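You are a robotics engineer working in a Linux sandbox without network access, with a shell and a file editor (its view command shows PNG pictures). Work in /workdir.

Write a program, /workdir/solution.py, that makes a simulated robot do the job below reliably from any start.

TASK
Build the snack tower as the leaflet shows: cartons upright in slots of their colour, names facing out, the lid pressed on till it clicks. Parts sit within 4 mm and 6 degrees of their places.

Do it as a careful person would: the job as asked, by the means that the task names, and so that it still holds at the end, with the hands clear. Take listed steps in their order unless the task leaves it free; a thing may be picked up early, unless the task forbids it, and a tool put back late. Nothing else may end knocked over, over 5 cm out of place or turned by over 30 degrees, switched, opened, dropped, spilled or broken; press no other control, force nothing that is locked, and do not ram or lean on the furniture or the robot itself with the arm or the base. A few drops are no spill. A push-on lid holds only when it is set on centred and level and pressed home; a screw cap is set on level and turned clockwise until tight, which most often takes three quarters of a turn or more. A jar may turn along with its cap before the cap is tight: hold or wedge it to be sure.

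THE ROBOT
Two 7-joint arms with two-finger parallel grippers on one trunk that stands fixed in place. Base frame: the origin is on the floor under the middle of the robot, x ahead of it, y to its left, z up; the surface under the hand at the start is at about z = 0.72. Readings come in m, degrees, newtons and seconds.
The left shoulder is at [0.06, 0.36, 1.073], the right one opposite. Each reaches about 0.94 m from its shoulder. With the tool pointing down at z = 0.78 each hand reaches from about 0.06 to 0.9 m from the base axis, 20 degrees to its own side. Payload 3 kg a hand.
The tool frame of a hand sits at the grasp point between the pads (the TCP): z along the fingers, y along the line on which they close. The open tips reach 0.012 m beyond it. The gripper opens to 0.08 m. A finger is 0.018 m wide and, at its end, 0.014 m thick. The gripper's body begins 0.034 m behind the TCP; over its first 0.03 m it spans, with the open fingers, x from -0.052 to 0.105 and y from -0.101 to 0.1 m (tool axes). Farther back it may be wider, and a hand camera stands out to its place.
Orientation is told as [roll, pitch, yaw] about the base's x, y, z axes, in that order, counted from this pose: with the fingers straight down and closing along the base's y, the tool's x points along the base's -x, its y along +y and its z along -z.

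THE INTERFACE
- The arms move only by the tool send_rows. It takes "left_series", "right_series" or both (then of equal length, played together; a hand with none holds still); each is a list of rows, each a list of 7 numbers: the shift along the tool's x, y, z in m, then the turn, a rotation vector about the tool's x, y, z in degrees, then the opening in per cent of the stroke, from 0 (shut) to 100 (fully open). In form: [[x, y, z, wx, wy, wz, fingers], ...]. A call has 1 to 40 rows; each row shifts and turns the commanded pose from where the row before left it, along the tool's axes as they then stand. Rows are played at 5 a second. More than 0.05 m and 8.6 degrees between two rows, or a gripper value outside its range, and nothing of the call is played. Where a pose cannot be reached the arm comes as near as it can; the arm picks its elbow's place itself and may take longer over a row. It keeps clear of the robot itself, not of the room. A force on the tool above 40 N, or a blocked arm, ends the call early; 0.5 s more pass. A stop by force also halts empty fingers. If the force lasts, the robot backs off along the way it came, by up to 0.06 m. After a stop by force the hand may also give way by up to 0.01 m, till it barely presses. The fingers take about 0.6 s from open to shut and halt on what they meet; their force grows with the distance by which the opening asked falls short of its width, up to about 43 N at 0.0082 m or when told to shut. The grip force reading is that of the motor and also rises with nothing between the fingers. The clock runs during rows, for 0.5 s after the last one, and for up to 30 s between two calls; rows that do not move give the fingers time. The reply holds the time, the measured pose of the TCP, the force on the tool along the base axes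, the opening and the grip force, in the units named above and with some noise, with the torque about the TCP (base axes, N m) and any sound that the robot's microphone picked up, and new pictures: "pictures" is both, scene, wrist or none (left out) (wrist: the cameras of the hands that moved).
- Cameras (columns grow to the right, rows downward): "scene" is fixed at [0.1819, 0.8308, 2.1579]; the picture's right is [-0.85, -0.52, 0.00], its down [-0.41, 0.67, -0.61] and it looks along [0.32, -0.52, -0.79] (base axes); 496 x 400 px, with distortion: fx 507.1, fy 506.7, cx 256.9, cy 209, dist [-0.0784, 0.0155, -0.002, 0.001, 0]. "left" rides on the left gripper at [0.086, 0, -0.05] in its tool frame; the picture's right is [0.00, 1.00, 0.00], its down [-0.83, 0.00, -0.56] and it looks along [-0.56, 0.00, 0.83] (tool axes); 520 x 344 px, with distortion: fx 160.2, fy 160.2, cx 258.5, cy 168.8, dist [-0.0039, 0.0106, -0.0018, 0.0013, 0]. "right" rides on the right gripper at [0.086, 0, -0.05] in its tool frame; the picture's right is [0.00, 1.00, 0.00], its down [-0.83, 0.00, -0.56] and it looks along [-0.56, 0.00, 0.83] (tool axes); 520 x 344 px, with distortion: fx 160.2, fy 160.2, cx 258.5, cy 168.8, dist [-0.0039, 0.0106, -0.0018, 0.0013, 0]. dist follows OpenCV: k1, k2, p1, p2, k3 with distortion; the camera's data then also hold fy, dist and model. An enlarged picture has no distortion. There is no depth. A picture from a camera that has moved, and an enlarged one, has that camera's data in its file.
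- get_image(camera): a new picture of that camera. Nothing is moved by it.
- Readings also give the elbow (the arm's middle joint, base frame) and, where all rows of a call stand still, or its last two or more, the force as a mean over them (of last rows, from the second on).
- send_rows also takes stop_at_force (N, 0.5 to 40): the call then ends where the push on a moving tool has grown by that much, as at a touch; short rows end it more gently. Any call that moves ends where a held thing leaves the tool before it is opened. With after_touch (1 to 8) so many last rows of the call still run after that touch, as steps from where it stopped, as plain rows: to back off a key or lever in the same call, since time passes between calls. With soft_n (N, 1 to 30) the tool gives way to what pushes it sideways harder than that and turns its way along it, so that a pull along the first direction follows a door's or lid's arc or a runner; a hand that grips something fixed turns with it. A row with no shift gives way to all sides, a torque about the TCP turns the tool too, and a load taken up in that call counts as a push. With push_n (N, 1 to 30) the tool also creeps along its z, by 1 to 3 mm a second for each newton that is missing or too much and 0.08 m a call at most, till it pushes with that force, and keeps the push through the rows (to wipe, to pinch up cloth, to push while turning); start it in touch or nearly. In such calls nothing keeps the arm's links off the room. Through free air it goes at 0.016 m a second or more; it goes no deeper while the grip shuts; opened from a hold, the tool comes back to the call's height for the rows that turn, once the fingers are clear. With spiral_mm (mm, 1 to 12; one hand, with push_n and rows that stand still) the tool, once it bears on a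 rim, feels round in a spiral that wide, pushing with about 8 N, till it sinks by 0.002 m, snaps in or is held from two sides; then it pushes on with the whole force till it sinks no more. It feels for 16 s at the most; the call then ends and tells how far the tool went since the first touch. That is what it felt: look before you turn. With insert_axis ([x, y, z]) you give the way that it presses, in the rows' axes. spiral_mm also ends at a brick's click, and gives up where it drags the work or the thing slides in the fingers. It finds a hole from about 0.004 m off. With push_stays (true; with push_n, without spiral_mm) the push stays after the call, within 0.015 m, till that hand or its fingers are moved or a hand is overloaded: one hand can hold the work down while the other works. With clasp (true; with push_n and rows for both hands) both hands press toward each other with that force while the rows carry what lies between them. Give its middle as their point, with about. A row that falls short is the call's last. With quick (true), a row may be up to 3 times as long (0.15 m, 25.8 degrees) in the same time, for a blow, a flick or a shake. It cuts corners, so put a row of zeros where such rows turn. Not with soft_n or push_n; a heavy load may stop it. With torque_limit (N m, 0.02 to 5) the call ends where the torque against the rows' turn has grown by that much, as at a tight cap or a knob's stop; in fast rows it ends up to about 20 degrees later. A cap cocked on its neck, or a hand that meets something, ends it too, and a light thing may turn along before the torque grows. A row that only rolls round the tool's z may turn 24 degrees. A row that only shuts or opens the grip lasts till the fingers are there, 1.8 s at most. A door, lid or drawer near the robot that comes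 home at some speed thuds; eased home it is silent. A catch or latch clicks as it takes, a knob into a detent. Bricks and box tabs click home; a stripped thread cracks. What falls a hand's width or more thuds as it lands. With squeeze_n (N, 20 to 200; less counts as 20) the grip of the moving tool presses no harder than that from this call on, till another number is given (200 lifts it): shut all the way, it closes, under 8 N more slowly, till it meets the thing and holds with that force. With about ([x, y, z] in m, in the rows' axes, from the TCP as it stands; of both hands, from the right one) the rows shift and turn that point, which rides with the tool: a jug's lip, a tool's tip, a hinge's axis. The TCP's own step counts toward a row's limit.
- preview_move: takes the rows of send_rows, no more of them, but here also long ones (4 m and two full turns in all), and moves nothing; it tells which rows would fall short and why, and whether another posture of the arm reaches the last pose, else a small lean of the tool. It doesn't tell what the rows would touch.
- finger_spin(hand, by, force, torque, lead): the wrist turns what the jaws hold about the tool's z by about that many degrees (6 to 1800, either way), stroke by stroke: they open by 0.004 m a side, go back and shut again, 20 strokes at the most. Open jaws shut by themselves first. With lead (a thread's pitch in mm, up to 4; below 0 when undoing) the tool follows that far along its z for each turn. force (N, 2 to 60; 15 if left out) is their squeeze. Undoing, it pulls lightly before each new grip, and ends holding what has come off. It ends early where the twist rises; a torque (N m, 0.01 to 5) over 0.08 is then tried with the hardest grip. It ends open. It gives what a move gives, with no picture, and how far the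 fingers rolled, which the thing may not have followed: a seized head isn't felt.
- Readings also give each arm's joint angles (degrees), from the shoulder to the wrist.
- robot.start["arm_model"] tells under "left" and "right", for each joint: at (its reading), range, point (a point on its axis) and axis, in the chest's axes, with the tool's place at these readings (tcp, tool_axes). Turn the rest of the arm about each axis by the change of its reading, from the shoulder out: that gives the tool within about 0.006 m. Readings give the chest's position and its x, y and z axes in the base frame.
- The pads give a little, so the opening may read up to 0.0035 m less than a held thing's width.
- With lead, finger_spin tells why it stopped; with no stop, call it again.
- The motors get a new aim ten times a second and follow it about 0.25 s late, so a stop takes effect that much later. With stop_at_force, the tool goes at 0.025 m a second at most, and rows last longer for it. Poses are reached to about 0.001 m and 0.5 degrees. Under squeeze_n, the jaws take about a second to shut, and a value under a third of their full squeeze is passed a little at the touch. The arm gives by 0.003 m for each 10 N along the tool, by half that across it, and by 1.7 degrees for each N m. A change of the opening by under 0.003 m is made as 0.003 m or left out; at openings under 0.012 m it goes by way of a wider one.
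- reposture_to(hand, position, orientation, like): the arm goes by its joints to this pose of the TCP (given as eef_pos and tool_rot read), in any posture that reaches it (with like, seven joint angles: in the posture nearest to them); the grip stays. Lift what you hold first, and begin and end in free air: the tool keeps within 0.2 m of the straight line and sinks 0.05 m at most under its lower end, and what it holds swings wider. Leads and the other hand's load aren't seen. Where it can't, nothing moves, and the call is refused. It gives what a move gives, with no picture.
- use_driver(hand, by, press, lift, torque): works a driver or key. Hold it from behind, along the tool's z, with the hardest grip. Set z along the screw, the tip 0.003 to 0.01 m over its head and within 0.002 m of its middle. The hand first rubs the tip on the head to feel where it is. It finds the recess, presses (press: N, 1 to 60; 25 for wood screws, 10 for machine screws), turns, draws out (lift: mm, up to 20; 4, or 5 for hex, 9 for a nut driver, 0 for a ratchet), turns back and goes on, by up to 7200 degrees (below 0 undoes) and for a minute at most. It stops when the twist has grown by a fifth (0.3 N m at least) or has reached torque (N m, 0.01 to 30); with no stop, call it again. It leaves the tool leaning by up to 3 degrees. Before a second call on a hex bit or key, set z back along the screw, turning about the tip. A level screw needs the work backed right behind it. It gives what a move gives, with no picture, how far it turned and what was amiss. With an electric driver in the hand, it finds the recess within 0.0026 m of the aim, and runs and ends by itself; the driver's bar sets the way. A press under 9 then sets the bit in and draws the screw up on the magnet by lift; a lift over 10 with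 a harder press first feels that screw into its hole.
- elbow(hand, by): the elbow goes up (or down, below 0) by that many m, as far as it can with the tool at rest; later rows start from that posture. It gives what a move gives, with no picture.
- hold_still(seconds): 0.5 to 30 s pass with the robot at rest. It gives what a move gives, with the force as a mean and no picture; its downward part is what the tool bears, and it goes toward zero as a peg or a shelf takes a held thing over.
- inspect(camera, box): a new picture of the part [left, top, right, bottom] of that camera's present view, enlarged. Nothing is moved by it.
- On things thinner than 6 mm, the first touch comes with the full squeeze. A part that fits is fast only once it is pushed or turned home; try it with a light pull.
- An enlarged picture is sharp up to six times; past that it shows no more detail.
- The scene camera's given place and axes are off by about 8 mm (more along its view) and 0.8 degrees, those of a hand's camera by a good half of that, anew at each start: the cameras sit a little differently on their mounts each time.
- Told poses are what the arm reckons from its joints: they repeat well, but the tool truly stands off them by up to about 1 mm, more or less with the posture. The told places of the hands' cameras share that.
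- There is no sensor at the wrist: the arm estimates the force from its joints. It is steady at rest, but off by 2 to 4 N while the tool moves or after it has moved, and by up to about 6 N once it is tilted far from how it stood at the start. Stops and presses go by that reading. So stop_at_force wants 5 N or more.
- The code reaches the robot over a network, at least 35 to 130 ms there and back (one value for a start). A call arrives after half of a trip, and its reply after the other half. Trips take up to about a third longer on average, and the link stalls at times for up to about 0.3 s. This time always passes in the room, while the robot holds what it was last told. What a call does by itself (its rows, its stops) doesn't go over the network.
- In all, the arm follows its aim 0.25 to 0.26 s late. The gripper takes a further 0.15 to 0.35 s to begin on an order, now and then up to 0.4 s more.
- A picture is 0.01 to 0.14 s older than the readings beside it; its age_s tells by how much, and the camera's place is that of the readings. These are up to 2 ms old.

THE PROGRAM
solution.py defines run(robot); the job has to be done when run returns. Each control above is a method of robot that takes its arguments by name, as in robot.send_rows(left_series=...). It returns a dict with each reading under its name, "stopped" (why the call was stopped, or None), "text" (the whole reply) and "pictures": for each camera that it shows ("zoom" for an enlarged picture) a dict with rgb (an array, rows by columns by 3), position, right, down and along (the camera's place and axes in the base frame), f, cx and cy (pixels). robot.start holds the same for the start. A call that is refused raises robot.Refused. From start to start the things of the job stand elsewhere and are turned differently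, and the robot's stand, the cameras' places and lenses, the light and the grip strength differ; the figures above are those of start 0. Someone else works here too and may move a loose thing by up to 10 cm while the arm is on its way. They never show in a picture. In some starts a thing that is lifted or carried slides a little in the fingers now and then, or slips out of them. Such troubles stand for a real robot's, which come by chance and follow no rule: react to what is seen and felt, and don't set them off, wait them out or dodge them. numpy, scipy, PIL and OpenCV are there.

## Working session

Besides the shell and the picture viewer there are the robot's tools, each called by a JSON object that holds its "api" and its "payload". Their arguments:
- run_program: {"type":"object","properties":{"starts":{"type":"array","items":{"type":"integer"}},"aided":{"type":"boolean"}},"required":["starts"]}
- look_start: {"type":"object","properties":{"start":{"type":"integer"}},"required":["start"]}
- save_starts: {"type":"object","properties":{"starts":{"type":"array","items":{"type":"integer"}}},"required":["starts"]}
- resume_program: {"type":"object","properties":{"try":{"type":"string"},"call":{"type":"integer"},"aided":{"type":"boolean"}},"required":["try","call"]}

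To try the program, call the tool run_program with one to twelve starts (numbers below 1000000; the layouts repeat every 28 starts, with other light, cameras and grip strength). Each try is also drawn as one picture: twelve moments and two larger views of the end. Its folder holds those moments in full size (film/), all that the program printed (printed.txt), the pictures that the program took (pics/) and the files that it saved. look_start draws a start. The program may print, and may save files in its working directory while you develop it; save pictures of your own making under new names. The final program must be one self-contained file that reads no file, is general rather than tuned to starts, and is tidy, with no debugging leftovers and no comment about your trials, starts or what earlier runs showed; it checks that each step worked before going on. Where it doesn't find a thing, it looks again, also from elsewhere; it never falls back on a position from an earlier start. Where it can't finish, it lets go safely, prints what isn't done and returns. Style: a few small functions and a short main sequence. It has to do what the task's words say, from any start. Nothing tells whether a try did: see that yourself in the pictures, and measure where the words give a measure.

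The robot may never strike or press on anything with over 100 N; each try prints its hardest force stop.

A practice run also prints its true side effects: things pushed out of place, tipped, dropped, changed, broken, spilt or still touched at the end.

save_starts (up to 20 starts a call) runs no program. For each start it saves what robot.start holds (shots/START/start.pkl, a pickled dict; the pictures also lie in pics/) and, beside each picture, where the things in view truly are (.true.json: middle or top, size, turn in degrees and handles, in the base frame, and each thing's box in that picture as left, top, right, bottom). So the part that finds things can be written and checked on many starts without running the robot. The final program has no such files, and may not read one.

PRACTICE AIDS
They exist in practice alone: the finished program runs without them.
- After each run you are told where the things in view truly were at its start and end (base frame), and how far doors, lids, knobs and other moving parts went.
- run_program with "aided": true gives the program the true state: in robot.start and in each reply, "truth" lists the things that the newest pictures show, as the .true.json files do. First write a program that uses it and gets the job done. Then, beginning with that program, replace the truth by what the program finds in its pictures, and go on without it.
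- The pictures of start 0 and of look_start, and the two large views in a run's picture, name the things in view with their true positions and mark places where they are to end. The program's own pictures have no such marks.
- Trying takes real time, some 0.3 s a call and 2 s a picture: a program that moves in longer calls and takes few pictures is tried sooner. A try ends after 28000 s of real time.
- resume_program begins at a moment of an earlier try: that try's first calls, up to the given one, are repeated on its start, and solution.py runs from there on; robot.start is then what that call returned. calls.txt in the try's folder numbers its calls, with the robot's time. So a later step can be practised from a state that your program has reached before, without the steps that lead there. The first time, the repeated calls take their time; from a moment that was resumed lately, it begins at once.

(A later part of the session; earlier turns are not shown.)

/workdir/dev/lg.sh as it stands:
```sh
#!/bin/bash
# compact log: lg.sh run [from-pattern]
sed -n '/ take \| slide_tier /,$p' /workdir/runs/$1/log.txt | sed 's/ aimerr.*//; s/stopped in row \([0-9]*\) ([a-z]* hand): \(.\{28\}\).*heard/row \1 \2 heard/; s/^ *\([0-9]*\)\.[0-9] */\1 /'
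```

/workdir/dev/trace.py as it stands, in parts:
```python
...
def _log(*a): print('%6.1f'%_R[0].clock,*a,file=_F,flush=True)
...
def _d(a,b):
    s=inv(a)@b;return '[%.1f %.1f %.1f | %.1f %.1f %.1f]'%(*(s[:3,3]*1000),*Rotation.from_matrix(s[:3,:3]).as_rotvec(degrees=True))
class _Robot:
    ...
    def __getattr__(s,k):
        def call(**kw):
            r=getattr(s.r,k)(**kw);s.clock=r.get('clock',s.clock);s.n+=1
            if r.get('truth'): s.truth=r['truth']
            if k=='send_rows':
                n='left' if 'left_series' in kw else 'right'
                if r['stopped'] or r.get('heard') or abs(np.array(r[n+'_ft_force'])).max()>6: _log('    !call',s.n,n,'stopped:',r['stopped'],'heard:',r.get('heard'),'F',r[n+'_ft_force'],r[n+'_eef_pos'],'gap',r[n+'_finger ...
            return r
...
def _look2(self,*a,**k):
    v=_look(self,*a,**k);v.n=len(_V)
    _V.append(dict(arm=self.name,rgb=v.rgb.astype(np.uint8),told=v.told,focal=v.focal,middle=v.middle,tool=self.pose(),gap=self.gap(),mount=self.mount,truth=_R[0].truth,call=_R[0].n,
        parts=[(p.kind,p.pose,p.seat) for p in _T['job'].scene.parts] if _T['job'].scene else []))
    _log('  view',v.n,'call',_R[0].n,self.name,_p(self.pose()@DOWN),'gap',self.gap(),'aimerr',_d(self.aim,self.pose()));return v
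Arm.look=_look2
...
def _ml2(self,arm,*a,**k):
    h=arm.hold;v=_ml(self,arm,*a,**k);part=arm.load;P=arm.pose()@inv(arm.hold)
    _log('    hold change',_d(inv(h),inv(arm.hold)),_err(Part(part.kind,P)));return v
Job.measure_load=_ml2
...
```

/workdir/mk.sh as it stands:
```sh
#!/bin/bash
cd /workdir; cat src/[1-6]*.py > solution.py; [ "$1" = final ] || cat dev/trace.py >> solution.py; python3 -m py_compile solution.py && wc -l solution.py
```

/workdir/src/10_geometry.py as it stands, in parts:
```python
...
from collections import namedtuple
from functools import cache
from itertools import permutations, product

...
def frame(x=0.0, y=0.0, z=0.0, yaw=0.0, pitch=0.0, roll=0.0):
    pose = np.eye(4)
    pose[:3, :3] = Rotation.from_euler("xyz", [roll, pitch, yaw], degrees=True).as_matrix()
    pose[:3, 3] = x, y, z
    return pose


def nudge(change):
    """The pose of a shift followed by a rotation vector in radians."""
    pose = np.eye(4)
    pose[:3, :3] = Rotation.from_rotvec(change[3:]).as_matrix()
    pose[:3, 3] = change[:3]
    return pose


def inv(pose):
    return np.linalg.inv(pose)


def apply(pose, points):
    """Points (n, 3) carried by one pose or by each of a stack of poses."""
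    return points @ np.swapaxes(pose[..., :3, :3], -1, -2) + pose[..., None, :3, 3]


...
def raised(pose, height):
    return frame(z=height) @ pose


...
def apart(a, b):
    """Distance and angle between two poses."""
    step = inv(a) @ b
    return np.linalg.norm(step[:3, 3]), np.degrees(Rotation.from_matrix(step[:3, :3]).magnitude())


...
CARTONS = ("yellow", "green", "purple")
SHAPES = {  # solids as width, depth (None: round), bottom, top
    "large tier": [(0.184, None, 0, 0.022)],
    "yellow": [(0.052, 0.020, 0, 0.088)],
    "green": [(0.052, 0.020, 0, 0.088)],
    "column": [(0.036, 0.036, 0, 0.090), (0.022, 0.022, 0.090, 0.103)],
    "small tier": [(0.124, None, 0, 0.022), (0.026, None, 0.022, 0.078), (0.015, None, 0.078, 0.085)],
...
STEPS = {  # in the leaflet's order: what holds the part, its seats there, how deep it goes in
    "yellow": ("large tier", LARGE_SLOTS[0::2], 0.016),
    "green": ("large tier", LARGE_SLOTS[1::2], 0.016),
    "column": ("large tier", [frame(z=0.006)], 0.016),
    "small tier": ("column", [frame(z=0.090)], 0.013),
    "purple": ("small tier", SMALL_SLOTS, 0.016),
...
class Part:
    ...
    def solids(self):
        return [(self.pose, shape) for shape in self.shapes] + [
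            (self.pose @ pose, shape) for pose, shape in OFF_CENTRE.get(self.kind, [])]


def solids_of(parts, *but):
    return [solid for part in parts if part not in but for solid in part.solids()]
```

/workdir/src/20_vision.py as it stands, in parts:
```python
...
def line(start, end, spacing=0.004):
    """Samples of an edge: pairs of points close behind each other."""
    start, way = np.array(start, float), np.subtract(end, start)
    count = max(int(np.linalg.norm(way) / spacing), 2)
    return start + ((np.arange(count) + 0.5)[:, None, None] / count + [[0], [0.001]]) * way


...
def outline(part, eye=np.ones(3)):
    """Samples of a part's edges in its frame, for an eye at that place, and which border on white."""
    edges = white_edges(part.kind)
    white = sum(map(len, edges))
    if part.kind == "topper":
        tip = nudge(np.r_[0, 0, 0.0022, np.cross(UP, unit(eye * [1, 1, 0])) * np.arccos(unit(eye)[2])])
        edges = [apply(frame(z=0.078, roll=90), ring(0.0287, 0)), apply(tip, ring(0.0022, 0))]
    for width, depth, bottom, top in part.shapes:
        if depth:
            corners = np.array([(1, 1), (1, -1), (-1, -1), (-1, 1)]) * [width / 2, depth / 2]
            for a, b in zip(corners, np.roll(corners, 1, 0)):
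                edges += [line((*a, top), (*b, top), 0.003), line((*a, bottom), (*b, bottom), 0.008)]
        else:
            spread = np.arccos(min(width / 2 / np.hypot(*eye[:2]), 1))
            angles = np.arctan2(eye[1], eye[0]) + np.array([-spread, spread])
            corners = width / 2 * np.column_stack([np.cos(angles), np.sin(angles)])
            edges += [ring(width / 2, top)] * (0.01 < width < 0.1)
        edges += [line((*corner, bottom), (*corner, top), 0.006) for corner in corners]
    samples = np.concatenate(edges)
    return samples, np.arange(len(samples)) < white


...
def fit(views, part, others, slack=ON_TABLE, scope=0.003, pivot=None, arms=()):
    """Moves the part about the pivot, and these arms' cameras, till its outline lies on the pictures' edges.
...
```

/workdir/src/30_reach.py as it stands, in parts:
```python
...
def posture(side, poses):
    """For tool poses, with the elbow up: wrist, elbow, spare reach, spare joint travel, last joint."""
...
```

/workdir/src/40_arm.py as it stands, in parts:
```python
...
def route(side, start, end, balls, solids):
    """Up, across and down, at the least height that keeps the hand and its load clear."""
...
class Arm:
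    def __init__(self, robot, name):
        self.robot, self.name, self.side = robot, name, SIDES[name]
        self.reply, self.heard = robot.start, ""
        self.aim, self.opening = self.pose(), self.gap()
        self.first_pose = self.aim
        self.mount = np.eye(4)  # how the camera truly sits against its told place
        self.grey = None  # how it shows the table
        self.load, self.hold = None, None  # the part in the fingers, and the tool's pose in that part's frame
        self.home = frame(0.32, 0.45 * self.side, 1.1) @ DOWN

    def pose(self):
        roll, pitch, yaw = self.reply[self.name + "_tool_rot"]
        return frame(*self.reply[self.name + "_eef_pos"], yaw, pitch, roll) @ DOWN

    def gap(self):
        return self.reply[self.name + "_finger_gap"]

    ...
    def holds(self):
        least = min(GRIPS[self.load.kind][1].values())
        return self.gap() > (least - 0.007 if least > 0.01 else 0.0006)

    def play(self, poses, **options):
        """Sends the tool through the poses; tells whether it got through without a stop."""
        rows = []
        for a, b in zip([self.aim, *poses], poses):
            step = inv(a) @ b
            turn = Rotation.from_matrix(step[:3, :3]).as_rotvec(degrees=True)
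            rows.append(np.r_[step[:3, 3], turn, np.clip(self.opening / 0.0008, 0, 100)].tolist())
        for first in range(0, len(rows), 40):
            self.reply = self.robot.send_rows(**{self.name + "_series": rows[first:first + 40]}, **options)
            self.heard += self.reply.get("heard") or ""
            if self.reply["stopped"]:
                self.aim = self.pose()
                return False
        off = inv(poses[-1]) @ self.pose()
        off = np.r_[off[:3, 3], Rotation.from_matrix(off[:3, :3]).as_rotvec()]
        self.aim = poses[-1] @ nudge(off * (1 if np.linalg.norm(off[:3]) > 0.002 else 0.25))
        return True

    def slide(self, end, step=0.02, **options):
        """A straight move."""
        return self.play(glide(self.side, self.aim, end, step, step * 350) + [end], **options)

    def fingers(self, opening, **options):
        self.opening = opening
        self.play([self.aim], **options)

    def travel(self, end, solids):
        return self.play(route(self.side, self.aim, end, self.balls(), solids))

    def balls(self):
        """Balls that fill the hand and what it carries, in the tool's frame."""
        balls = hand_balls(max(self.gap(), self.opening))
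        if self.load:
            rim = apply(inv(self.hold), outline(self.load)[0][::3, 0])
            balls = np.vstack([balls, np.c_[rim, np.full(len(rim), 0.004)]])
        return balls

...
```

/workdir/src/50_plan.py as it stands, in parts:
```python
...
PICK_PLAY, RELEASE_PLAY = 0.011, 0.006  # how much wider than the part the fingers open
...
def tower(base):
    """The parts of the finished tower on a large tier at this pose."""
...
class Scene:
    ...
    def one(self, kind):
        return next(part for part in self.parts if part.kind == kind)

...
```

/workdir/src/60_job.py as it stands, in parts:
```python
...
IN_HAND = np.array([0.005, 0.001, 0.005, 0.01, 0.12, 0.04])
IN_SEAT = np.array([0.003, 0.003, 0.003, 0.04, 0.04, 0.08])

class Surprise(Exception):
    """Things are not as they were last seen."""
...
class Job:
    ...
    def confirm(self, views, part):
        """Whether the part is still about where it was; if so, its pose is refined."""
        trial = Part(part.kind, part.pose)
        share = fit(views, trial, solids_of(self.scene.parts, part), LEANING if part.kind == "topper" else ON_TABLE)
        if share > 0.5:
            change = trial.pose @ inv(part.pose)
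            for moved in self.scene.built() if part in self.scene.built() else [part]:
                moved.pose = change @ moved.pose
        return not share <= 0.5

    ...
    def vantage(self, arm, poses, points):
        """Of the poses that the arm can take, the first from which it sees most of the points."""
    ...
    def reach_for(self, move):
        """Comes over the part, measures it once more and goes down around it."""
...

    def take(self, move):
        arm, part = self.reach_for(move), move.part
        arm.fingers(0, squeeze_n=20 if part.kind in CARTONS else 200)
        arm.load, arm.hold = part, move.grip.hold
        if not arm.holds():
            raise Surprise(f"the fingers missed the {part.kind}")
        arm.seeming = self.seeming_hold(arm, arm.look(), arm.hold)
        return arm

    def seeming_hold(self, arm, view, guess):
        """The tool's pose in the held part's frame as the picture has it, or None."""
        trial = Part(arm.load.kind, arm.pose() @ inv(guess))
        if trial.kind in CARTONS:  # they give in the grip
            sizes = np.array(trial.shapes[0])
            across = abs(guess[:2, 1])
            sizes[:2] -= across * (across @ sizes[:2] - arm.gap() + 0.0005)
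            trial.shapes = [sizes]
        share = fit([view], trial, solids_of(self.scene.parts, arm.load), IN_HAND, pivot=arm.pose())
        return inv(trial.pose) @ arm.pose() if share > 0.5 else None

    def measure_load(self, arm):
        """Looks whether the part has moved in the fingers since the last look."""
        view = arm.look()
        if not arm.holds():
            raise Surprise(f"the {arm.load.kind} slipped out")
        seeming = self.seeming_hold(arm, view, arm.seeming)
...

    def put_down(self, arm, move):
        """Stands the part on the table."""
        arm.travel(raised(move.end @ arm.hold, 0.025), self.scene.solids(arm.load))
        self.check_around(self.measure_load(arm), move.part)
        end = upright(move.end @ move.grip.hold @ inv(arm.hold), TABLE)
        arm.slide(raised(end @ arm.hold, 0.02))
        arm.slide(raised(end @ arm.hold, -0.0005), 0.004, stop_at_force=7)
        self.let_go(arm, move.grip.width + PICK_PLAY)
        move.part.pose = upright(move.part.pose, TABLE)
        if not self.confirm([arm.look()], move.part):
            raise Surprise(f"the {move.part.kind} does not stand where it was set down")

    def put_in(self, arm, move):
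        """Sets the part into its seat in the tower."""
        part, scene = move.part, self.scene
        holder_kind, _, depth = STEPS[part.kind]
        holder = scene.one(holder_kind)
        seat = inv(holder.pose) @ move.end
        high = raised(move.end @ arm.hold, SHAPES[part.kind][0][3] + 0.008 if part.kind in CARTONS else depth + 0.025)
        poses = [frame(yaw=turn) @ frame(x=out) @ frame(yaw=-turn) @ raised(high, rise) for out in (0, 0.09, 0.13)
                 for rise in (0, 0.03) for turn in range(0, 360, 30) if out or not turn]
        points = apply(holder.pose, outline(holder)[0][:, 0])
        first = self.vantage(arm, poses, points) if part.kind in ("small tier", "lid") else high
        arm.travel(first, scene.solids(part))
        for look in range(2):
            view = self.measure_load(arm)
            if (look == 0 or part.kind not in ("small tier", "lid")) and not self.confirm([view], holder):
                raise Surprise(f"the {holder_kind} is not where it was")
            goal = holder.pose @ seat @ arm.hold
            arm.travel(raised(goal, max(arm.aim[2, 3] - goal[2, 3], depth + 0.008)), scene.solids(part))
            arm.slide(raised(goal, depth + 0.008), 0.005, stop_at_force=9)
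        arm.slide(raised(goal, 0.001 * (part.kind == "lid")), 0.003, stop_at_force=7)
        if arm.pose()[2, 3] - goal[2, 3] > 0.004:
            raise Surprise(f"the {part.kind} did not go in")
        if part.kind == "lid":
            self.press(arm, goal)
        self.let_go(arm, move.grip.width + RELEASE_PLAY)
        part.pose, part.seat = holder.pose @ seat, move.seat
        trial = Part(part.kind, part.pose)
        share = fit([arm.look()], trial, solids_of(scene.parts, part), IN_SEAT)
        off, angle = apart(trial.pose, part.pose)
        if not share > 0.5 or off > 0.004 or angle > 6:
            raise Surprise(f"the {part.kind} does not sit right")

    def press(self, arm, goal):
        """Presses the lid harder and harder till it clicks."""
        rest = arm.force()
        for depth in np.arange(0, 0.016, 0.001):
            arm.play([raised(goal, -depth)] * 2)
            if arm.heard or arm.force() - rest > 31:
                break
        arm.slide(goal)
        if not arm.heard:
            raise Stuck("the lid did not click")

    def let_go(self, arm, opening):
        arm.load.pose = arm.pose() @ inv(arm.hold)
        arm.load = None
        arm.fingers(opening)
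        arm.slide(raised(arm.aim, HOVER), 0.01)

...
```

View /workdir/o.png

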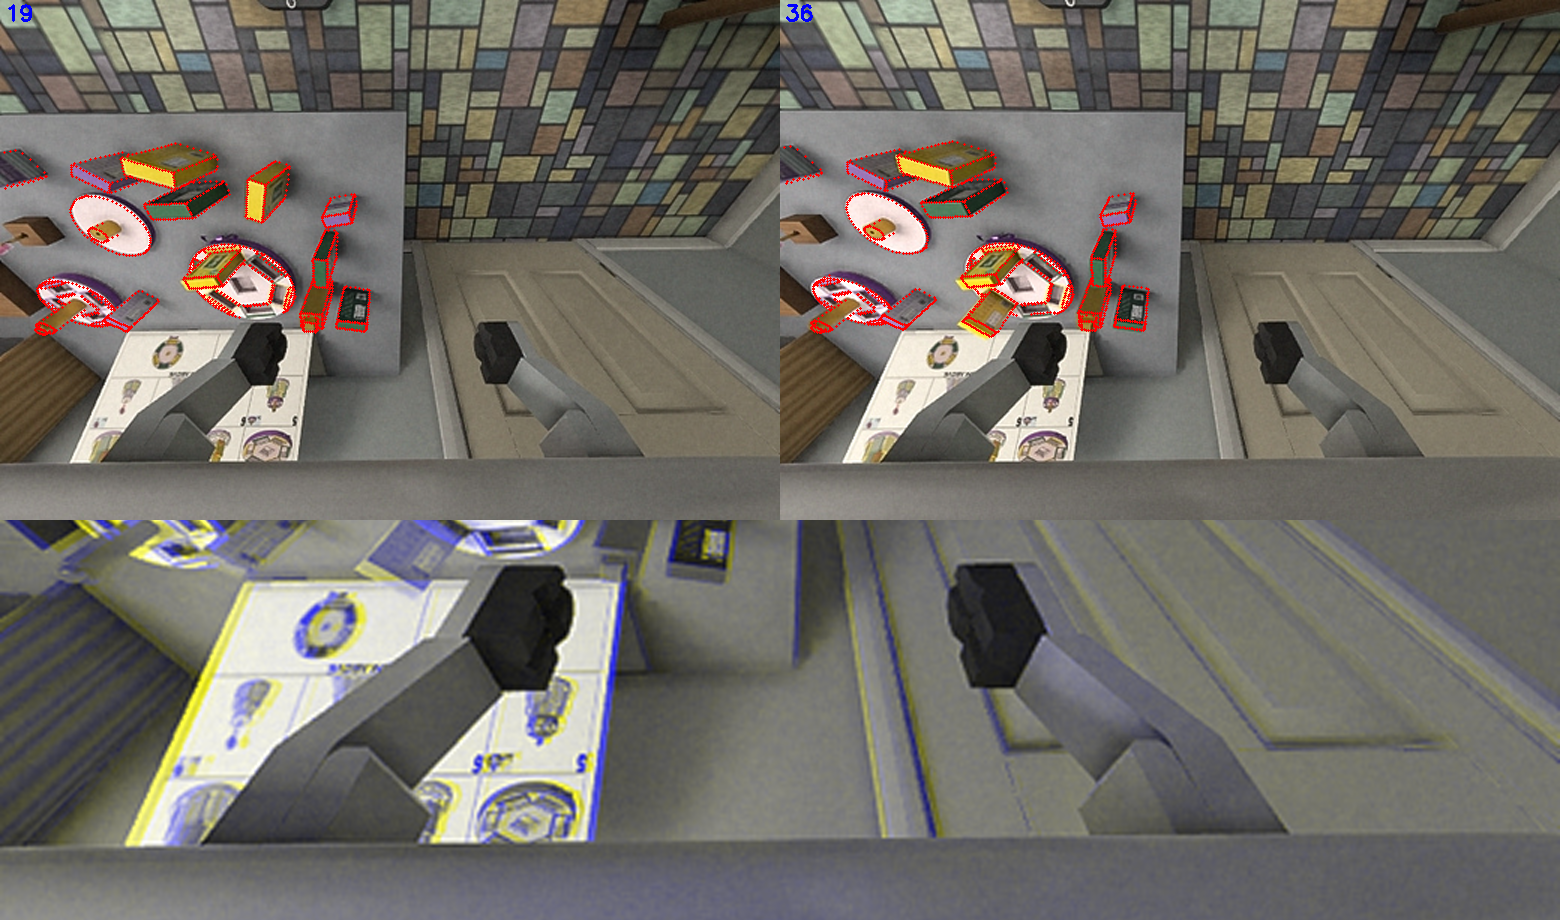

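```bash
cd /workdir && cat > solution.py <<'E'
def run(robot):
    r=robot.hold_still(seconds=0.5)
    print(r['text'])
E
```

```text
(no output)
```

{"api": "resume_program", "payload": {"try": "012_start12", "call": 93}}

```text
start 12: the program ran to its end; ended at 199 s after 1 calls; force stops 0; side effects: none; picture: runs/013_start12/film.png
truly, at the start (base frame, m): large round tier middle [0.732, 0.009, 0.731], turned -84.0 degrees; yellow wafer carton middle [0.514, 0.011, 0.764], turned 71.0 degrees; green cracker carton middle [0.56, 0.01, 0.764], turned 91.0 degrees; yellow wafer carton middle [0.494, -0.166, 0.764], turned 175.0 degrees; green cracker carton middle [0.78, 0.216, 0.764], turned 78.0 degrees; yellow wafer carton middle [0.549, 0.121, 0.764], turned 159.0 degrees; green cracker carton middle [0.663, 0.181, 0.764], turned 172.0 degrees; gold square column middle [0.763, 0.15, 0.771], turned -9.0 degrees; small round tier middle [0.782, -0.328, 0.762], turned 102.0 degrees; purple sweet carton middle [0.524, -0.079, 0.755], turned 52.0 degrees; purple sweet carton middle [0.584, 0.213, 0.755], turned -81.0 degrees; purple sweet carton middle [0.785, -0.212, 0.755], turned 39.0 degrees; purple sweet carton middle [0.522, -0.234, 0.755], turned -160.0 degrees; pink thank-you topper middle [0.626, -0.296, 0.78], turned -90.0 degrees; round lid with gold knob middle [0.62, -0.168, 0.738], turned -83.0 degrees; banknote on a skewer middle [0.602, -0.45, 0.849], turned -90.0 degrees
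truly, at the end (base frame, m): large round tier middle [0.732, 0.009, 0.731], turned -84.0 degrees; yellow wafer carton middle [0.514, 0.011, 0.764], turned 71.0 degrees; green cracker carton middle [0.56, 0.01, 0.764], turned 91.0 degrees; yellow wafer carton middle [0.675, 0.003, 0.77], turned -85.0 degrees; green cracker carton middle [0.78, 0.216, 0.764], turned 78.0 degrees; yellow wafer carton middle [0.779, -0.044, 0.77], turned 36.0 degrees; green cracker carton middle [0.663, 0.181, 0.764], turned 172.0 degrees; gold square column middle [0.763, 0.15, 0.771], turned -9.0 degrees; small round tier middle [0.782, -0.328, 0.762], turned 102.0 degrees; purple sweet carton middle [0.524, -0.079, 0.755], turned 52.0 degrees; purple sweet carton middle [0.584, 0.213, 0.755], turned -81.0 degrees; purple sweet carton middle [0.785, -0.212, 0.755], turned 39.0 degrees; purple sweet carton middle [0.522, -0.234, 0.755], turned -160.0 degrees; pink thank-you topper middle [0.626, -0.296, 0.78], turned -90.0 degrees; round lid with gold knob middle [0.62, -0.168, 0.738], turned -83.0 degrees; banknote on a skewer middle [0.542, -0.495, 0.849], turned -90.0 degrees
clock: 199.1
left_eef_pos: [0.5198, 0.2798, 1.0401]
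left_tool_rot: [0.1, -0.1, 0.2]
left_ft_force: [-0.5, -0.1, 1.9]
left_mean force: [-0.5, -0.17, 1.88]
left_ft_torque: [0.02, -0.08, 0.11]
left_finger_gap: 0.0798
left_grasp_force: 0.0
left_joint angles: [-73.3, -50.4, 72.0, 132.8, 49.3, 74.8, -26.9]
left_elbow: [0.0699, 0.12, 1.2938]
right_eef_pos: [0.3202, -0.4503, 1.099]
right_tool_rot: [0.1, 0.0, -0.1]
right_ft_force: [0.0, -0.2, -1.5]
right_mean force: [-0.04, -0.2, -1.61]
right_ft_torque: [0.21, 0.01, -0.13]
right_finger_gap: 0.08
right_grasp_force: 0.0
right_joint angles: [-33.4, -54.5, 11.7, 158.4, 9.9, 75.8, -28.9]
right_elbow: [-0.1059, -0.2301, 1.3221]
chest position: [0.0001, 0.0, 1.0732]
chest axes: [[1.0, 0.0, 0.0], [0.0, 1.0, 0.0], [0.0, 0.0, 1.0]]
```

{"api": "resume_program", "payload": {"try": "012_start12", "call": 50}}

```text
start 12: the program ran to its end; ended at 113 s after 1 calls; force stops 0; side effects: none; picture: runs/014_start12/film.png
truly, at the start (base frame, m): large round tier middle [0.732, 0.009, 0.731], turned -84.0 degrees; yellow wafer carton middle [0.514, 0.011, 0.764], turned 71.0 degrees; green cracker carton middle [0.56, 0.01, 0.764], turned 91.0 degrees; yellow wafer carton middle [0.494, -0.166, 0.764], turned 175.0 degrees; green cracker carton middle [0.78, 0.216, 0.764], turned 78.0 degrees; yellow wafer carton middle [0.549, 0.121, 0.764], turned 159.0 degrees; green cracker carton middle [0.663, 0.181, 0.764], turned 172.0 degrees; gold square column middle [0.763, 0.15, 0.771], turned -9.0 degrees; small round tier middle [0.782, -0.328, 0.762], turned 102.0 degrees; purple sweet carton middle [0.524, -0.079, 0.755], turned 52.0 degrees; purple sweet carton middle [0.584, 0.213, 0.755], turned -81.0 degrees; purple sweet carton middle [0.785,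 -0.212, 0.755], turned 39.0 degrees; purple sweet carton middle [0.522, -0.234, 0.755], turned -160.0 degrees; pink thank-you topper middle [0.626, -0.296, 0.78], turned -90.0 degrees; round lid with gold knob middle [0.62, -0.168, 0.738], turned -83.0 degrees; banknote on a skewer middle [0.602, -0.45, 0.849], turned -90.0 degrees
truly, at the end (base frame, m): large round tier middle [0.732, 0.009, 0.731], turned -84.0 degrees; yellow wafer carton middle [0.514, 0.011, 0.764], turned 71.0 degrees; green cracker carton middle [0.56, 0.01, 0.764], turned 91.0 degrees; yellow wafer carton middle [0.675, 0.003, 0.77], turned -85.0 degrees; green cracker carton middle [0.78, 0.216, 0.764], turned 78.0 degrees; yellow wafer carton middle [0.549, 0.121, 0.764], turned 159.0 degrees; green cracker carton middle [0.663, 0.181, 0.764], turned 172.0 degrees; gold square column middle [0.763, 0.15, 0.771], turned -9.0 degrees; small round tier middle [0.782, -0.328, 0.762], turned 102.0 degrees; purple sweet carton middle [0.524, -0.079, 0.755], turned 52.0 degrees; purple sweet carton middle [0.584, 0.213, 0.755], turned -81.0 degrees; purple sweet carton middle [0.785, -0.212, 0.755], turned 39.0 degrees; purple sweet carton middle [0.522, -0.234, 0.755], turned -160.0 degrees; pink thank-you topper middle [0.626, -0.296, 0.78], turned -90.0 degrees; round lid with gold knob middle [0.62, -0.168, 0.738], turned -83.0 degrees; banknote on a skewer middle [0.542, -0.495, 0.849], turned -90.0 degrees
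clock: 112.5
left_eef_pos: [0.5203, 0.2794, 1.0393]
left_tool_rot: [-0.1, 0.2, -0.3]
left_ft_force: [0.5, -0.5, -0.1]
left_mean force: [0.53, -0.6, -0.1]
left_ft_torque: [0.2, -0.07, 0.09]
left_finger_gap: 0.0798
left_grasp_force: 0.0
left_joint angles: [-13.2, -12.4, 22.4, 136.4, 5.8, 55.4, 5.1]
left_elbow: [0.0729, 0.331, 1.3978]
right_eef_pos: [0.321, -0.4504, 1.1001]
right_tool_rot: [0.0, -0.2, 0.1]
right_ft_force: [0.3, -0.9, -0.9]
right_mean force: [0.22, -0.93, -0.88]
right_ft_torque: [0.16, 0.03, 0.06]
right_finger_gap: 0.08
right_grasp_force: 0.1
right_joint angles: [2.6, -56.1, -17.7, 158.1, -15.0, 76.9, -4.2]
right_elbow: [-0.157, -0.395, 1.314]
chest position: [0.0001, 0.0, 1.0732]
chest axes: [[1.0, 0.0, 0.0], [0.0, 1.0, 0.0], [0.0, 0.0, 1.0]]
```

```bash
cd /workdir && cat > dev/ed.py <<'E'
def sub(f,a,b):
    f='/workdir/'+f;s=open(f).read();assert s.count(a)==1,(f,a,s.count(a));open(f,'w').write(s.replace(a,b))
def between(f,a,b,new):
    f='/workdir/'+f;s=open(f).read();i=s.index(a);j=s.index(b,i+1) if b else len(s);open(f,'w').write(s[:i]+new+s[j:])
G,V,F,R,A,P,J,T=['src/10_geometry.py','src/20_vision.py','src/25_find.py','src/30_reach.py','src/40_arm.py','src/50_plan.py','src/60_job.py','dev/trace.py']
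E
cd dev && python3 - <<'E'
from ed import *
sub(G,'def inv(pose):','''def change_of(pose):
    return np.r_[pose[:3, 3], Rotation.from_matrix(pose[:3, :3]).as_rotvec()]


def inv(pose):''')
sub(V,"line((*a, bottom), (*b, bottom), 0.008)","line((*a, bottom), (*b, bottom), 0.004)")
sub(A,"frame(0.32, 0.45 * self.side, 1.1)","frame(0.45, 0.52 * self.side, 1.08)")
sub(A,'''        off = inv(poses[-1]) @ self.pose()
        off = np.r_[off[:3, 3], Rotation.from_matrix(off[:3, :3]).as_rotvec()]
''','''        off = change_of(inv(poses[-1]) @ self.pose())
''')
sub(A,'''        return self.play(route(self.side, self.aim, end, self.balls(), solids))
''','''        """Goes to the pose clear of the solids, and arrives with the elbow up, where the arm is truest."""
        arrived = self.play(route(self.side, self.aim, end, self.balls(), solids))
        if arrived and np.linalg.norm(posture(self.side, end)[1] - self.reply[self.name + "_elbow"]) > 0.06:
            self.reply = self.robot.elbow(hand=self.name, by=0.2)
            self.aim = self.pose()
            self.slide(end)
        return arrived
''')
between(J,"    def take(self, move):","    def put_down(",'''    def take(self, move):
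        arm, part = self.reach_for(move), move.part
        arm.fingers(0, squeeze_n=20 if part.kind in CARTONS else 200)
        arm.load, arm.hold, arm.holds_seen = part, move.grip.hold, [move.grip.hold]
        if not arm.holds():
            raise Surprise(f"the fingers missed the {part.kind}")
        if part.kind in CARTONS:  # they give in the grip
            sizes, across = np.array(part.shapes[0]), abs(arm.hold[:2, 1])
            sizes[:2] -= across * (across @ sizes[:2] - arm.gap() + 0.0005)
            part.shapes = [sizes]
        return arm

    def measure_load(self, arm, slack=IN_HAND):
        """Looks how the part sits in the fingers, and goes by the median of the last three findings."""
        part, view = arm.load, arm.look()
        if not arm.holds():
            raise Surprise(f"the {part.kind} slipped out")
        if fit([view], part, solids_of(self.scene.parts, part), slack, pivot=arm.pose()) > 0.5:
            arm.holds_seen.append(inv(part.pose) @ arm.pose())
            shifts = [change_of(arm.hold @ inv(hold)) for hold in arm.holds_seen[-3:]]
            arm.hold = inv(nudge(np.median(shifts, 0))) @ arm.hold
        part.pose = arm.pose() @ inv(arm.hold)
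        return view

''')
between(J,"    def put_in(self","    def press(",'''    def put_in(self, arm, move):
        """Sets the part into its seat in the tower."""
        part, scene = move.part, self.scene
        holder_kind, _, depth = STEPS[part.kind]
        holder = scene.one(holder_kind)
        seat = inv(holder.pose) @ move.end
        high = raised(move.end @ arm.hold, SHAPES[part.kind][0][3] + 0.008 if part.kind in CARTONS else depth + 0.035)
        poses = [frame(yaw=turn) @ frame(x=out) @ frame(yaw=-turn) @ raised(high, rise) for out in (0, 0.09, 0.13)
                 for rise in (0, 0.03) for turn in range(0, 360, 30) if out or not turn]
        points = apply(holder.pose, outline(holder)[0][:, 0])
        first = self.vantage(arm, poses, points) if part.kind in ("small tier", "lid") else high
        arm.travel(first, scene.solids(part))
        for look in range(6):
            view = self.measure_load(arm)
            if (look == 0 or part.kind not in ("small tier", "lid")) and not self.confirm([view], holder):
                raise Surprise(f"the {holder_kind} is not where it was")
            goal = holder.pose @ seat @ arm.hold
            arm.travel(raised(goal, max(arm.aim[2, 3] - goal[2, 3], depth + 0.008)), scene.solids(part))
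            arm.slide(raised(goal, depth + (0.015 if look == 0 else 0.005)), 0.005, stop_at_force=9)
            if look > 0:
                arm.slide(raised(goal, 0.001 * (part.kind == "lid")), 0.003, stop_at_force=7)
                if arm.pose()[2, 3] - goal[2, 3] < 0.005:
                    break
                arm.slide(raised(arm.aim, 0.006))
        else:
            raise Surprise(f"the {part.kind} did not go in")
        if part.kind == "lid":
            self.press(arm, goal)
        self.let_go(arm, move.grip.width + RELEASE_PLAY)
        part.pose, part.seat = holder.pose @ seat, move.seat
        share = fit([arm.look()], part, solids_of(scene.parts, part), IN_SEAT)
        off, angle = apart(holder.pose @ seat, part.pose)
        part.pose, part.shapes = holder.pose @ seat, SHAPES[part.kind]
        if not share > 0.5 or off > 0.005 or angle > 6:
            raise Surprise(f"the {part.kind} does not sit right")

''')
sub(J,"IN_SEAT = np.array([0.003, 0.003, 0.003, 0.04, 0.04, 0.08])","IN_SEAT = np.array([0.002, 0.002, 0.0005, 0.02, 0.02, 0.08])")
sub(J,'''        if not self.confirm([arm.look()], move.part):
            raise Surprise(f"the {move.part.kind} does not stand''','''        stands = self.confirm([arm.look()], move.part)
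        move.part.shapes = SHAPES[move.part.kind]
        if not stands:
            raise Surprise(f"the {move.part.kind} does not stand''')
sub(J,"        trial = Part(part.kind, part.pose)\n        share = fit(views, trial,","        trial = copy(part)\n        share = fit(views, trial,")
sub(G,"from functools import cache\n","from copy import copy\nfrom functools import cache\n")
sub(T,"'aimerr',_d(self.aim,self.pose()))","'elb %.0f'%(1000*np.linalg.norm(posture(self.side,self.pose())[1]-self.reply[self.name+'_elbow'])),'aimerr',_d(self.aim,self.pose()))")
sub(T,"            if k=='send_rows':","            if k=='elbow': _log('    elbow',kw['hand'],r[kw['hand']+'_elbow'],r[kw['hand']+'_joint angles'])\n            if k=='send_rows':")
E
cd .. && ./mk.sh
```

```text
1260 solution.py
```

{"api": "run_program", "payload": {"starts": [12], "aided": true}}

```text
start 12: the program ran to its end; ended at 613 s after 306 calls; force stops 0; side effects: none; picture: runs/015_start12/film.png
truly, at the start (base frame, m): large round tier middle [0.732, 0.009, 0.731], turned -84.0 degrees; yellow wafer carton middle [0.514, 0.011, 0.764], turned 71.0 degrees; green cracker carton middle [0.56, 0.01, 0.764], turned 91.0 degrees; yellow wafer carton middle [0.494, -0.166, 0.764], turned 175.0 degrees; green cracker carton middle [0.78, 0.216, 0.764], turned 78.0 degrees; yellow wafer carton middle [0.549, 0.121, 0.764], turned 159.0 degrees; green cracker carton middle [0.663, 0.181, 0.764], turned 172.0 degrees; gold square column middle [0.763, 0.15, 0.771], turned -9.0 degrees; small round tier middle [0.782, -0.328, 0.762], turned 102.0 degrees; purple sweet carton middle [0.524, -0.079, 0.755], turned 52.0 degrees; purple sweet carton middle [0.584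, 0.213, 0.755], turned -81.0 degrees; purple sweet carton middle [0.785, -0.212, 0.755], turned 39.0 degrees; purple sweet carton middle [0.522, -0.234, 0.755], turned -160.0 degrees; pink thank-you topper middle [0.626, -0.296, 0.78], turned -90.0 degrees; round lid with gold knob middle [0.62, -0.168, 0.738], turned -83.0 degrees; banknote on a skewer middle [0.602, -0.45, 0.849], turned -90.0 degrees
truly, at the end (base frame, m): large round tier middle [0.732, 0.009, 0.731], turned -85.0 degrees; yellow wafer carton middle [0.768, 0.069, 0.77], turned 155.0 degrees; green cracker carton middle [0.713, -0.05, 0.77], turned -24.0 degrees; yellow wafer carton middle [0.676, 0.004, 0.77], turned -86.0 degrees; green cracker carton middle [0.805, 0.016, 0.77], turned 95.0 degrees; yellow wafer carton middle [0.778, -0.043, 0.77], turned 36.0 degrees; green cracker carton middle [0.703, 0.063, 0.77], turned -145.0 degrees; gold square column middle [0.74, 0.01, 0.777], turned -175.0 degrees; small round tier middle [0.74, 0.01, 0.858], turned -175.0 degrees; purple sweet carton middle [0.701, 0.007, 0.857], turned -85.0 degrees; purple sweet carton middle [0.743, -0.029, 0.857], turned 5.0 degrees; purple sweet carton middle [0.779, 0.013, 0.857], turned 95.0 degrees; purple sweet carton middle [0.737, 0.049, 0.857], turned -175.0 degrees; pink thank-you topper middle [0.739, 0.011, 0.96], turned -84.0 degrees; round lid with gold knob middle [0.74, 0.01, 0.912], turned 12.0 degrees; banknote on a skewer middle [0.542, -0.495, 0.849], turned -90.0 degrees
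solution.py:1241: RuntimeWarning: invalid value encountered in arccos
  _log(name,*(['%s cost %.1f side %d tilt %.0f w%.0f'%(m[0].part.kind,m[0].cost,m[0].grip.side,np.degrees(np.arccos(-m[0].grip.hold[2,2])),m[0].grip.width*1000),_p(m[0].part.pose),'->',m[0].seat,_p(m[0].end)] if m and name in('take','slide_tier') else []),'call',_R[0].n)
the topper does not sit right
The tower is built.
real 593s cpu 25s views 78
```

```bash
cd /workdir && dev/lg.sh 015_start12 | grep -v 'view .* 1.0[34]' | grep -v 'fit measure_load\|^[0-9]* put_in' | sed 's/ call [0-9]* \(left\|right\) (.*) gap/ gap/; s/ tilt 0$//; s/hold change/hold/; s/fit //' | cut -c1-120 | awk '/ view /{printf "%s v%s e%s ",$1,$3,$NF;next}{$1="";print}'; grep -c elbow runs/015_start12/log.txt
```

```text
 take yellow cost 0.0 side 1 tilt 0 w20 (0.4931 -0.1648 0.7200 y177.0 t0.0) -> 0 (0.6754 0.0039 0.7260 y-84.6 t0.0) ca
 elbow left [0.263, 0.185, 1.259] [35.6, 41.1, 17.1, 95.5, -15.7, 45.8, -123.3]
90 v14 e45  confirm yellow 0.98 [-1.7 0.3 0.0 | 0.0 0.0 -1.9] ERR [0.8 0.8 0. ] yaw 0
100 v15 e3  hold [0.8 -0.4 -0.3 | 0.1 0.1 0.3] ERR [-0.1 -0.4 0.5] yaw 1
 confirm large tier 0.93 [0.7 0.9 0.0 | 0.0 0.0 -0.1] ERR [ 0.1 -0.5 0. ] yaw -1
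104 v16 e2  hold [0.8 -0.1 0.1 | 0.1 0.1 0.2] ERR [-0.3 -1.6 0.6] yaw 1 tilt 1
 confirm large tier 0.61 [0.1 -0.0 0.0 | 0.0 0.0 -0.2] ERR [ 0.1 -0.6 0. ] yaw -1
112 v17 e5  put_in yellow 0.76 [-0.6 1.2 0.1 | 1.3 0.5 0.1] ERR [ 0.6 -0.4 0.1] yaw 1
 take yellow cost 0.0 side -1 tilt 0 w20 (0.5490 0.1219 0.7200 y159.1 t0.0) -> 1 (0.7785 -0.0439 0.7260 y35.1 t0.0) c
125 v18 e16  confirm yellow 0.71 [0.2 -0.1 0.0 | 0.0 0.0 0.2] ERR [-0.2 1.1 0. ] yaw 0
137 v19 e24  hold [1.2 -0.2 -0.6 | 0.1 0.2 -0.2] ERR [ 1.2 0.6 -0.2] yaw 0
 confirm large tier 0.90 [-1.5 -1.1 0.0 | 0.0 0.0 0.1] ERR [-1.1 0.8 0. ] yaw 0
141 v20 e24  hold [-0.2 -0.2 -0.3 | 0.1 0.2 -0.2] ERR [ 1. 0.5 -0.8] yaw 0
 confirm large tier 0.86 [0.2 0.4 0.0 | 0.0 0.0 0.0] ERR [-0.7 0.6 0. ] yaw 0
148 v21 e24  put_in yellow 0.94 [-1.8 -0.7 -0.2 | -0.1 0.6 0.2] ERR [-0.9 -1. -0.2] yaw -0
 take yellow cost 0.2 side 1 tilt 10 w52 (0.5130 0.0122 0.7200 y71.3 t0.0) -> 2 (0.7675 0.0694 0.7260 y155.3 t0.0) ca
 elbow right [0.0151, -0.35, 1.396] [-18.5, -22.7, -3.5, 141.1, -1.3, 61.4, -21.1]
166 v22 e28  confirm yellow 0.82 [0.1 -1.5 0.0 | 0.0 0.0 -1.0] ERR [0.5 0.8 0. ] yaw -1
176 v23 e40  hold [1.0 0.2 -0.1 | -0.6 -0.0 0.0] ERR [-0.8 -2.9 0.8] yaw 0 tilt 1
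 confirm large tier 0.92 [0.6 -0.1 0.0 | 0.0 0.0 -0.2] ERR [-0.7 -0. 0. ] yaw 0
180 v24 e38  hold [0.4 0.2 -0.1 | -0.6 0.0 0.0] ERR [-1.4 -2.1 0.3] yaw 0 tilt 1
 confirm large tier 0.87 [0.7 -0.6 0.0 | 0.0 0.0 -0.1] ERR [-1.3 -0.8 0. ] yaw -0
188 v25 e39  put_in yellow 0.87 [-0.8 -0.8 0.5 | -1.3 0.3 -0.4] ERR [-0.3 -1.5 0.5] yaw -0
 take green cost 0.2 side -1 tilt 10 w20 (0.5596 0.0107 0.7200 y92.3 t0.0) -> 0 (0.7122 -0.0499 0.7260 y-25.1 t0.0) c
 elbow left [0.0051, 0.3871, 1.394] [-0.9, -23.4, -19.8, 140.1, -8.8, 62.4, -15.2]
203 v26 e55  confirm green 0.85 [0.1 -1.5 0.0 | 0.0 0.0 -1.7] ERR [1.1 0.9 0. ] yaw -0
214 v27 e12  hold [0.2 -0.3 -0.7 | 0.1 0.6 -0.2] ERR [ 0.6 -1. -0.9] yaw 0
 confirm large tier 0.87 [-0.6 -0.3 0.0 | 0.0 0.0 0.2] ERR [-1.7 -0.3 0. ] yaw 0
218 v28 e14  hold [-0.1 -0.3 -0.7 | 0.1 0.6 -0.2] ERR [ 1.6 -1.7 -1. ] yaw -0
 confirm large tier 0.87 [0.2 0.2 0.0 | 0.0 0.0 0.0] ERR [-1.4 -0.4 0. ] yaw 0
226 v29 e12  put_in green 0.87 [-1.0 0.6 -0.0 | 0.8 1.0 0.2] ERR [-1. 0.5 -0. ] yaw -1
 take green cost 0.2 side 1 tilt 10 w20 (0.6635 0.1811 0.7200 y171.8 t0.0) -> 2 (0.7021 0.0625 0.7260 y-144.9 t0.0) c
237 v30 e1  confirm green 0.83 [-0.5 1.4 0.0 | 0.0 0.0 -0.4] ERR [ 0.7 -1.3 0. ] yaw -1
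246 v31 e5  hold [0.6 0.4 -0.1 | -0.1 -0.1 -0.2] ERR [ 1.2 -0.7 1. ] yaw -0
 confirm large tier 0.85 [0.4 1.2 0.0 | 0.0 0.0 -0.0] ERR [-0.1 -0.6 0. ] yaw 0
250 v32 e4  hold [0.6 -0.2 -0.0 | -0.1 -0.1 -0.2] ERR [ 1.4 -0.9 0.7] yaw -0
 confirm large tier 0.86 [0.2 -0.1 0.0 | 0.0 0.0 -0.1] ERR [-0.3 -0.9 0. ] yaw 0
258 v33 e4  put_in green 0.67 [0.7 0.4 0.1 | -0.2 -0.2 -0.5] ERR [ 0.3 -1.5 0.1] yaw -1
 take green cost 1.7 side 1 tilt 20 w20 (0.7804 0.2155 0.7200 y77.5 t0.0) -> 1 (0.8055 0.0146 0.7260 y95.0 t0.0) call
263 v34 e58  confirm green 0.72 [0.2 1.0 0.0 | 0.0 0.0 0.2] ERR [-0.5 -0.1 0. ] yaw -0
273 v35 e31  hold [-0.8 0.3 -1.0 | -0.2 -0.3 0.0] ERR [-1.4 -1.3 0.1] yaw 0
 confirm large tier 0.56 [-0.9 -1.1 0.0 | 0.0 0.0 0.4] ERR [-1.5 -0.1 0. ] yaw 0
277 v36 e32  hold [-0.8 0.3 -1.0 | -0.1 -0.2 -0.0] ERR [-0.9 -2.8 -1.4] yaw 0
 confirm large tier 0.51 [0.9 -0.3 0.0 | 0.0 0.0 0.3] ERR [-1.7 -1.1 0. ] yaw 1
284 v37 e33  put_in green 0.93 [0.6 0.1 0.3 | -0.2 0.1 -0.7] ERR [-1.4 -0.1 0.3] yaw 0
 take column cost 0.0 side 1 tilt 0 w36 (0.7635 0.1502 0.7200 y80.4 t0.0) -> 0 (0.7392 0.0088 0.7260 y-84.3 t0.0) cal
288 v38 e2  confirm column 0.72 [-2.3 -0.7 0.0 | 0.0 0.0 -0.2] ERR [ 0.9 -2.2 0.5] yaw 89
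301 v39 e52  hold [-0.1 -0.3 0.8 | -0.4 -0.4 -0.2] ERR [-0.6 -0.7 -0.6] yaw 90 tilt 1
 confirm large tier 0.75 [-1.4 1.0 0.0 | 0.0 0.0 -0.6] ERR [-0.9 0.4 0. ] yaw 0
304 v40 e52  hold [0.1 0.1 0.8 | -0.3 -0.3 -0.2] ERR [-0.5 0.1 -0.5] yaw 90
 confirm large tier 0.74 [0.4 -0.1 0.0 | 0.0 0.0 -0.0] ERR [-0.9 -0. 0. ] yaw 0
311 v41 e52  put_in column 0.81 [-0.5 0.8 -0.0 | 0.2 0.1 0.3] ERR [0.6 0.2 0.5] yaw 90
 take small tier cost 0.4 side -1 tilt 10 w26 (0.7802 -0.3273 0.7200 y11.6 t0.0) -> 0 (0.7400 0.0098 0.8160 y95.1 t0.
324 v42 e7  confirm small tier 0.91 [2.0 -0.2 0.0 | 0.0 0.0 -0.2] ERR [0.2 0.9 0.5] yaw -91
334 v43 e29  hold [0.6 -0.1 0.2 | -0.1 0.1 -0.0] ERR [-0.5 1.5 0.2] yaw -90
 confirm column 0.63 [-1.8 -0.2 0.0 | 0.0 0.0 0.1] ERR [-0.4 1.6 0.5] yaw 90
337 v44 e30  hold [0.4 -0.1 0.0 | -0.1 0.1 -0.0] ERR [-1. 1.5 0.1] yaw -91
345 v45 e29  put_in small tier 0.94 [-0.5 -0.2 -0.0 | -0.2 0.2 0.1] ERR [-1.2 1.3 0.5] yaw -90
 take purple cost 0.0 side 1 tilt 0 w38 (0.5211 -0.2327 0.7200 y-158.5 t0.0) -> 1 (0.7361 0.0504 0.8220 y-174.8 t0.0)
 elbow left [0.2742, 0.142, 1.189] [41.5, 55.0, 15.2, 72.1, -15.2, 54.8, -9.0]
361 v46 e35  confirm purple 0.68 [1.4 2.3 0.0 | 0.0 0.0 -2.2] ERR [-1.3 -1.3 0. ] yaw -1
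372 v47 e28  hold [0.4 0.4 -0.3 | 0.3 0.2 -0.7] ERR [-0.2 -1.8 -0.3] yaw -0
 confirm small tier 0.98 [-2.0 -0.4 0.0 | 0.0 0.0 -0.1] ERR [-0.8 -0.3 0.5] yaw -90
376 v48 e30  hold [0.3 -0.0 -0.3 | 0.0 0.2 -0.7] ERR [-1. -1.4 -0.6] yaw -1
 confirm small tier 0.90 [-0.2 0.6 0.0 | 0.0 0.0 -0.1] ERR [-1.4 -0.6 0.5] yaw -90
383 v49 e29  put_in purple 0.85 [-0.2 -0.5 0.2 | -0.7 0.1 -0.2] ERR [-0.8 -0.7 0.2] yaw -1
 take purple cost 0.0 side -1 tilt 0 w38 (0.5844 0.2143 0.7200 y-80.2 t0.0) -> 3 (0.7430 -0.0295 0.8220 y5.1 t0.0) ca
397 v50 e42  confirm purple 0.77 [2.0 0.2 0.0 | 0.0 0.0 -1.3] ERR [ 0.8 -0.6 0. ] yaw -0
 elbow right [0.325, -0.2571, 1.2341] [17.6, 46.1, 12.5, 66.5, -9.8, 68.0, -65.0]
411 v51 e22  hold [0.5 0.2 -1.1 | -0.3 -0.1 -0.8] ERR [-0.3 1.9 1.1] yaw -1
 confirm small tier 0.83 [1.1 -1.5 0.0 | 0.0 0.0 0.4] ERR [0. 0.6 0.5] yaw -90
414 v52 e25  hold [0.5 -0.2 -0.7 | -0.3 -0.1 -0.4] ERR [-0.4 1.7 -0.5] yaw -1
 confirm small tier 0.73 [-0.3 0.0 0.0 | 0.0 0.0 0.1] ERR [0. 0.4 0.5] yaw -90
422 v53 e24  put_in purple 0.94 [0.6 -0.4 0.1 | -0.9 -0.3 -0.2] ERR [0.2 0.7 0.1] yaw -1
 take purple cost 0.7 side 1 tilt 10 w38 (0.5238 -0.0782 0.7200 y51.7 t0.0) -> 2 (0.7022 0.0066 0.8220 y-84.4 t0.0) c
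 elbow left [0.2789, 0.2082, 1.2621] [30.2, 40.4, 14.8, 97.1, -11.1, 53.7, 11.4]
437 v54 e39  confirm purple 0.71 [-1.0 -1.2 0.0 | 0.0 0.0 -0.1] ERR [ 0.1 -0.7 0. ] yaw -0
 elbow left [0.2981, 0.276, 1.2802] [12.4, 36.7, 22.0, 87.0, -23.6, 52.1, -131.1]
451 v55 e46  hold [0.0 0.0 -0.2 | 0.3 -0.4 0.2] ERR [-0. -0.4 -0.6] yaw 1
 confirm small tier 0.88 [-0.6 0.1 0.0 | 0.0 0.0 0.1] ERR [-0. -0.2 0.5] yaw -90
454 v56 e48  hold [-0.0 -0.0 0.2 | -0.3 -0.3 -0.2] ERR [-0.1 -0.2 -0.3] yaw 0 tilt 1
 confirm small tier 0.92 [0.1 0.4 0.0 | 0.0 0.0 -0.0] ERR [-0.4 -0.2 0.5] yaw -90
462 v57 e47  put_in purple 0.87 [-1.1 -0.0 0.1 | -0.0 0.1 -1.2] ERR [ 0.7 -0. 0.1] yaw -0
 take purple cost 1.8 side -1 tilt 10 w38 (0.7834 -0.2116 0.7200 y39.3 t0.0) -> 0 (0.7794 0.0137 0.8220 y95.7 t0.0) c
475 v58 e16  confirm purple 0.76 [2.1 0.2 0.0 | 0.0 0.0 -1.6] ERR [-0.2 1.8 0. ] yaw -1
485 v59 e29  hold [0.5 0.9 -0.6 | 0.1 -0.0 -0.2] ERR [-0.9 1.2 -0.6] yaw 0
 confirm small tier 0.76 [1.7 1.0 0.0 | 0.0 0.0 -0.8] ERR [-0.5 1.4 0.5] yaw -90
489 v60 e32  hold [0.3 0.4 -0.2 | -0.1 -0.0 -0.2] ERR [-1.8 0.8 -0.8] yaw -0
 confirm small tier 0.55 [0.1 0.5 0.0 | 0.0 0.0 0.0] ERR [-1.1 1.5 0.5] yaw -90
496 v61 e31  put_in purple 0.96 [-0.2 -1.2 0.2 | 0.2 -0.0 0.7] ERR [-0.9 1.7 0.2] yaw -0
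 take lid cost 0.0 side 1 tilt nan w24 (0.6188 -0.1662 0.7200 y0.8 t0.0) -> 0 (0.7389 0.0115 0.8940 y94.9 t0.0) call
511 v62 e51  confirm lid 0.71 [-1.5 -1.6 0.0 | 0.0 0.0 -0.8] ERR [-2.7 0.2 0. ] yaw 83
521 v63 e17  hold [-0.4 -0.6 -0.4 | -1.2 -0.2 0.0] ERR [-0.6 -2.3 1.2] yaw 83 tilt 1
 confirm small tier 0.76 [-3.0 -1.0 0.0 | 0.0 0.0 0.2] ERR [ 0.2 -1.5 0.5] yaw -90
525 v64 e19  hold [-0.1 -0.5 -0.4 | -1.2 -0.2 0.0] ERR [-0.3 -2.2 0.7] yaw 83 tilt 2
 press call 262
 !call 264 left stopped: None heard: None F [1.4, 1.1, 8.5] [0.7406, 0.0089, 0.9251] gap 0.0236
 !call 265 left stopped: None heard: None F [0.9, 0.4, 12.3] [0.7408, 0.0093, 0.9249] gap 0.0236
 !call 266 left stopped: None heard: snap F [1.3, 0.8, 17.1] [0.7412, 0.009, 0.9244] gap 0.0236
 !call 267 left stopped: None heard: None F [2.0, 0.5, 18.4] [0.7407, 0.0088, 0.9242] gap 0.0236
537 v65 e18  put_in lid 0.81 [-0.4 0.7 -0.0 | 0.3 -0.3 -0.0] ERR [-0.3 -2.1 -0. ] yaw 83
 take topper cost 0.7 side -1 tilt 10 w2 (0.6239 -0.2943 0.7260 y96.0 t0.2) -> 0 (0.7402 0.0085 0.9040 y95.1 t0.0) ca
549 v66 e10  confirm topper nan [0.0 0.0 0.0 | 0.0 0.0 0.0] ERR [-1.9 1.7 0.5] yaw -174 tilt 1
558 v67 e17  hold [1.2 -0.1 0.4 | 0.0 -0.7 -0.0] ERR [-0.2 1.6 -1.3] yaw 180 tilt 1
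 confirm lid 0.89 [1.9 0.8 0.0 | 0.0 0.0 0.4] ERR [-0.7 0.3 -0. ] yaw 84
 hold [-0.6 -0.1 0.4 | -0.0 0.3 0.0] ERR [-0.2 0.1 -0.1] yaw 180
 confirm lid 0.91 [0.1 -0.2 0.0 | 0.0 0.0 0.1] ERR [-0.5 0.5 -0. ] yaw 84
 put_in topper nan [0.0 0.0 0.0 | 0.0 0.0 0.0] ERR [ 0.5 -0.5 -1.5] yaw 180 tilt 1
 RAISED Surprise the topper does not sit right
 recover call 287
 survey call 287
 confirm small tier 0.59 [-0.0 0.2 0.0 | 0.0 0.0 -0.2] ERR [-0.3 0.2 0.5] yaw -90
 confirm column nan [-0.0 0.0 0.0 | 0.0 0.0 0.0] ERR [ 0.7 -1.2 0.5] yaw 89
 withdraw call 304
8
```

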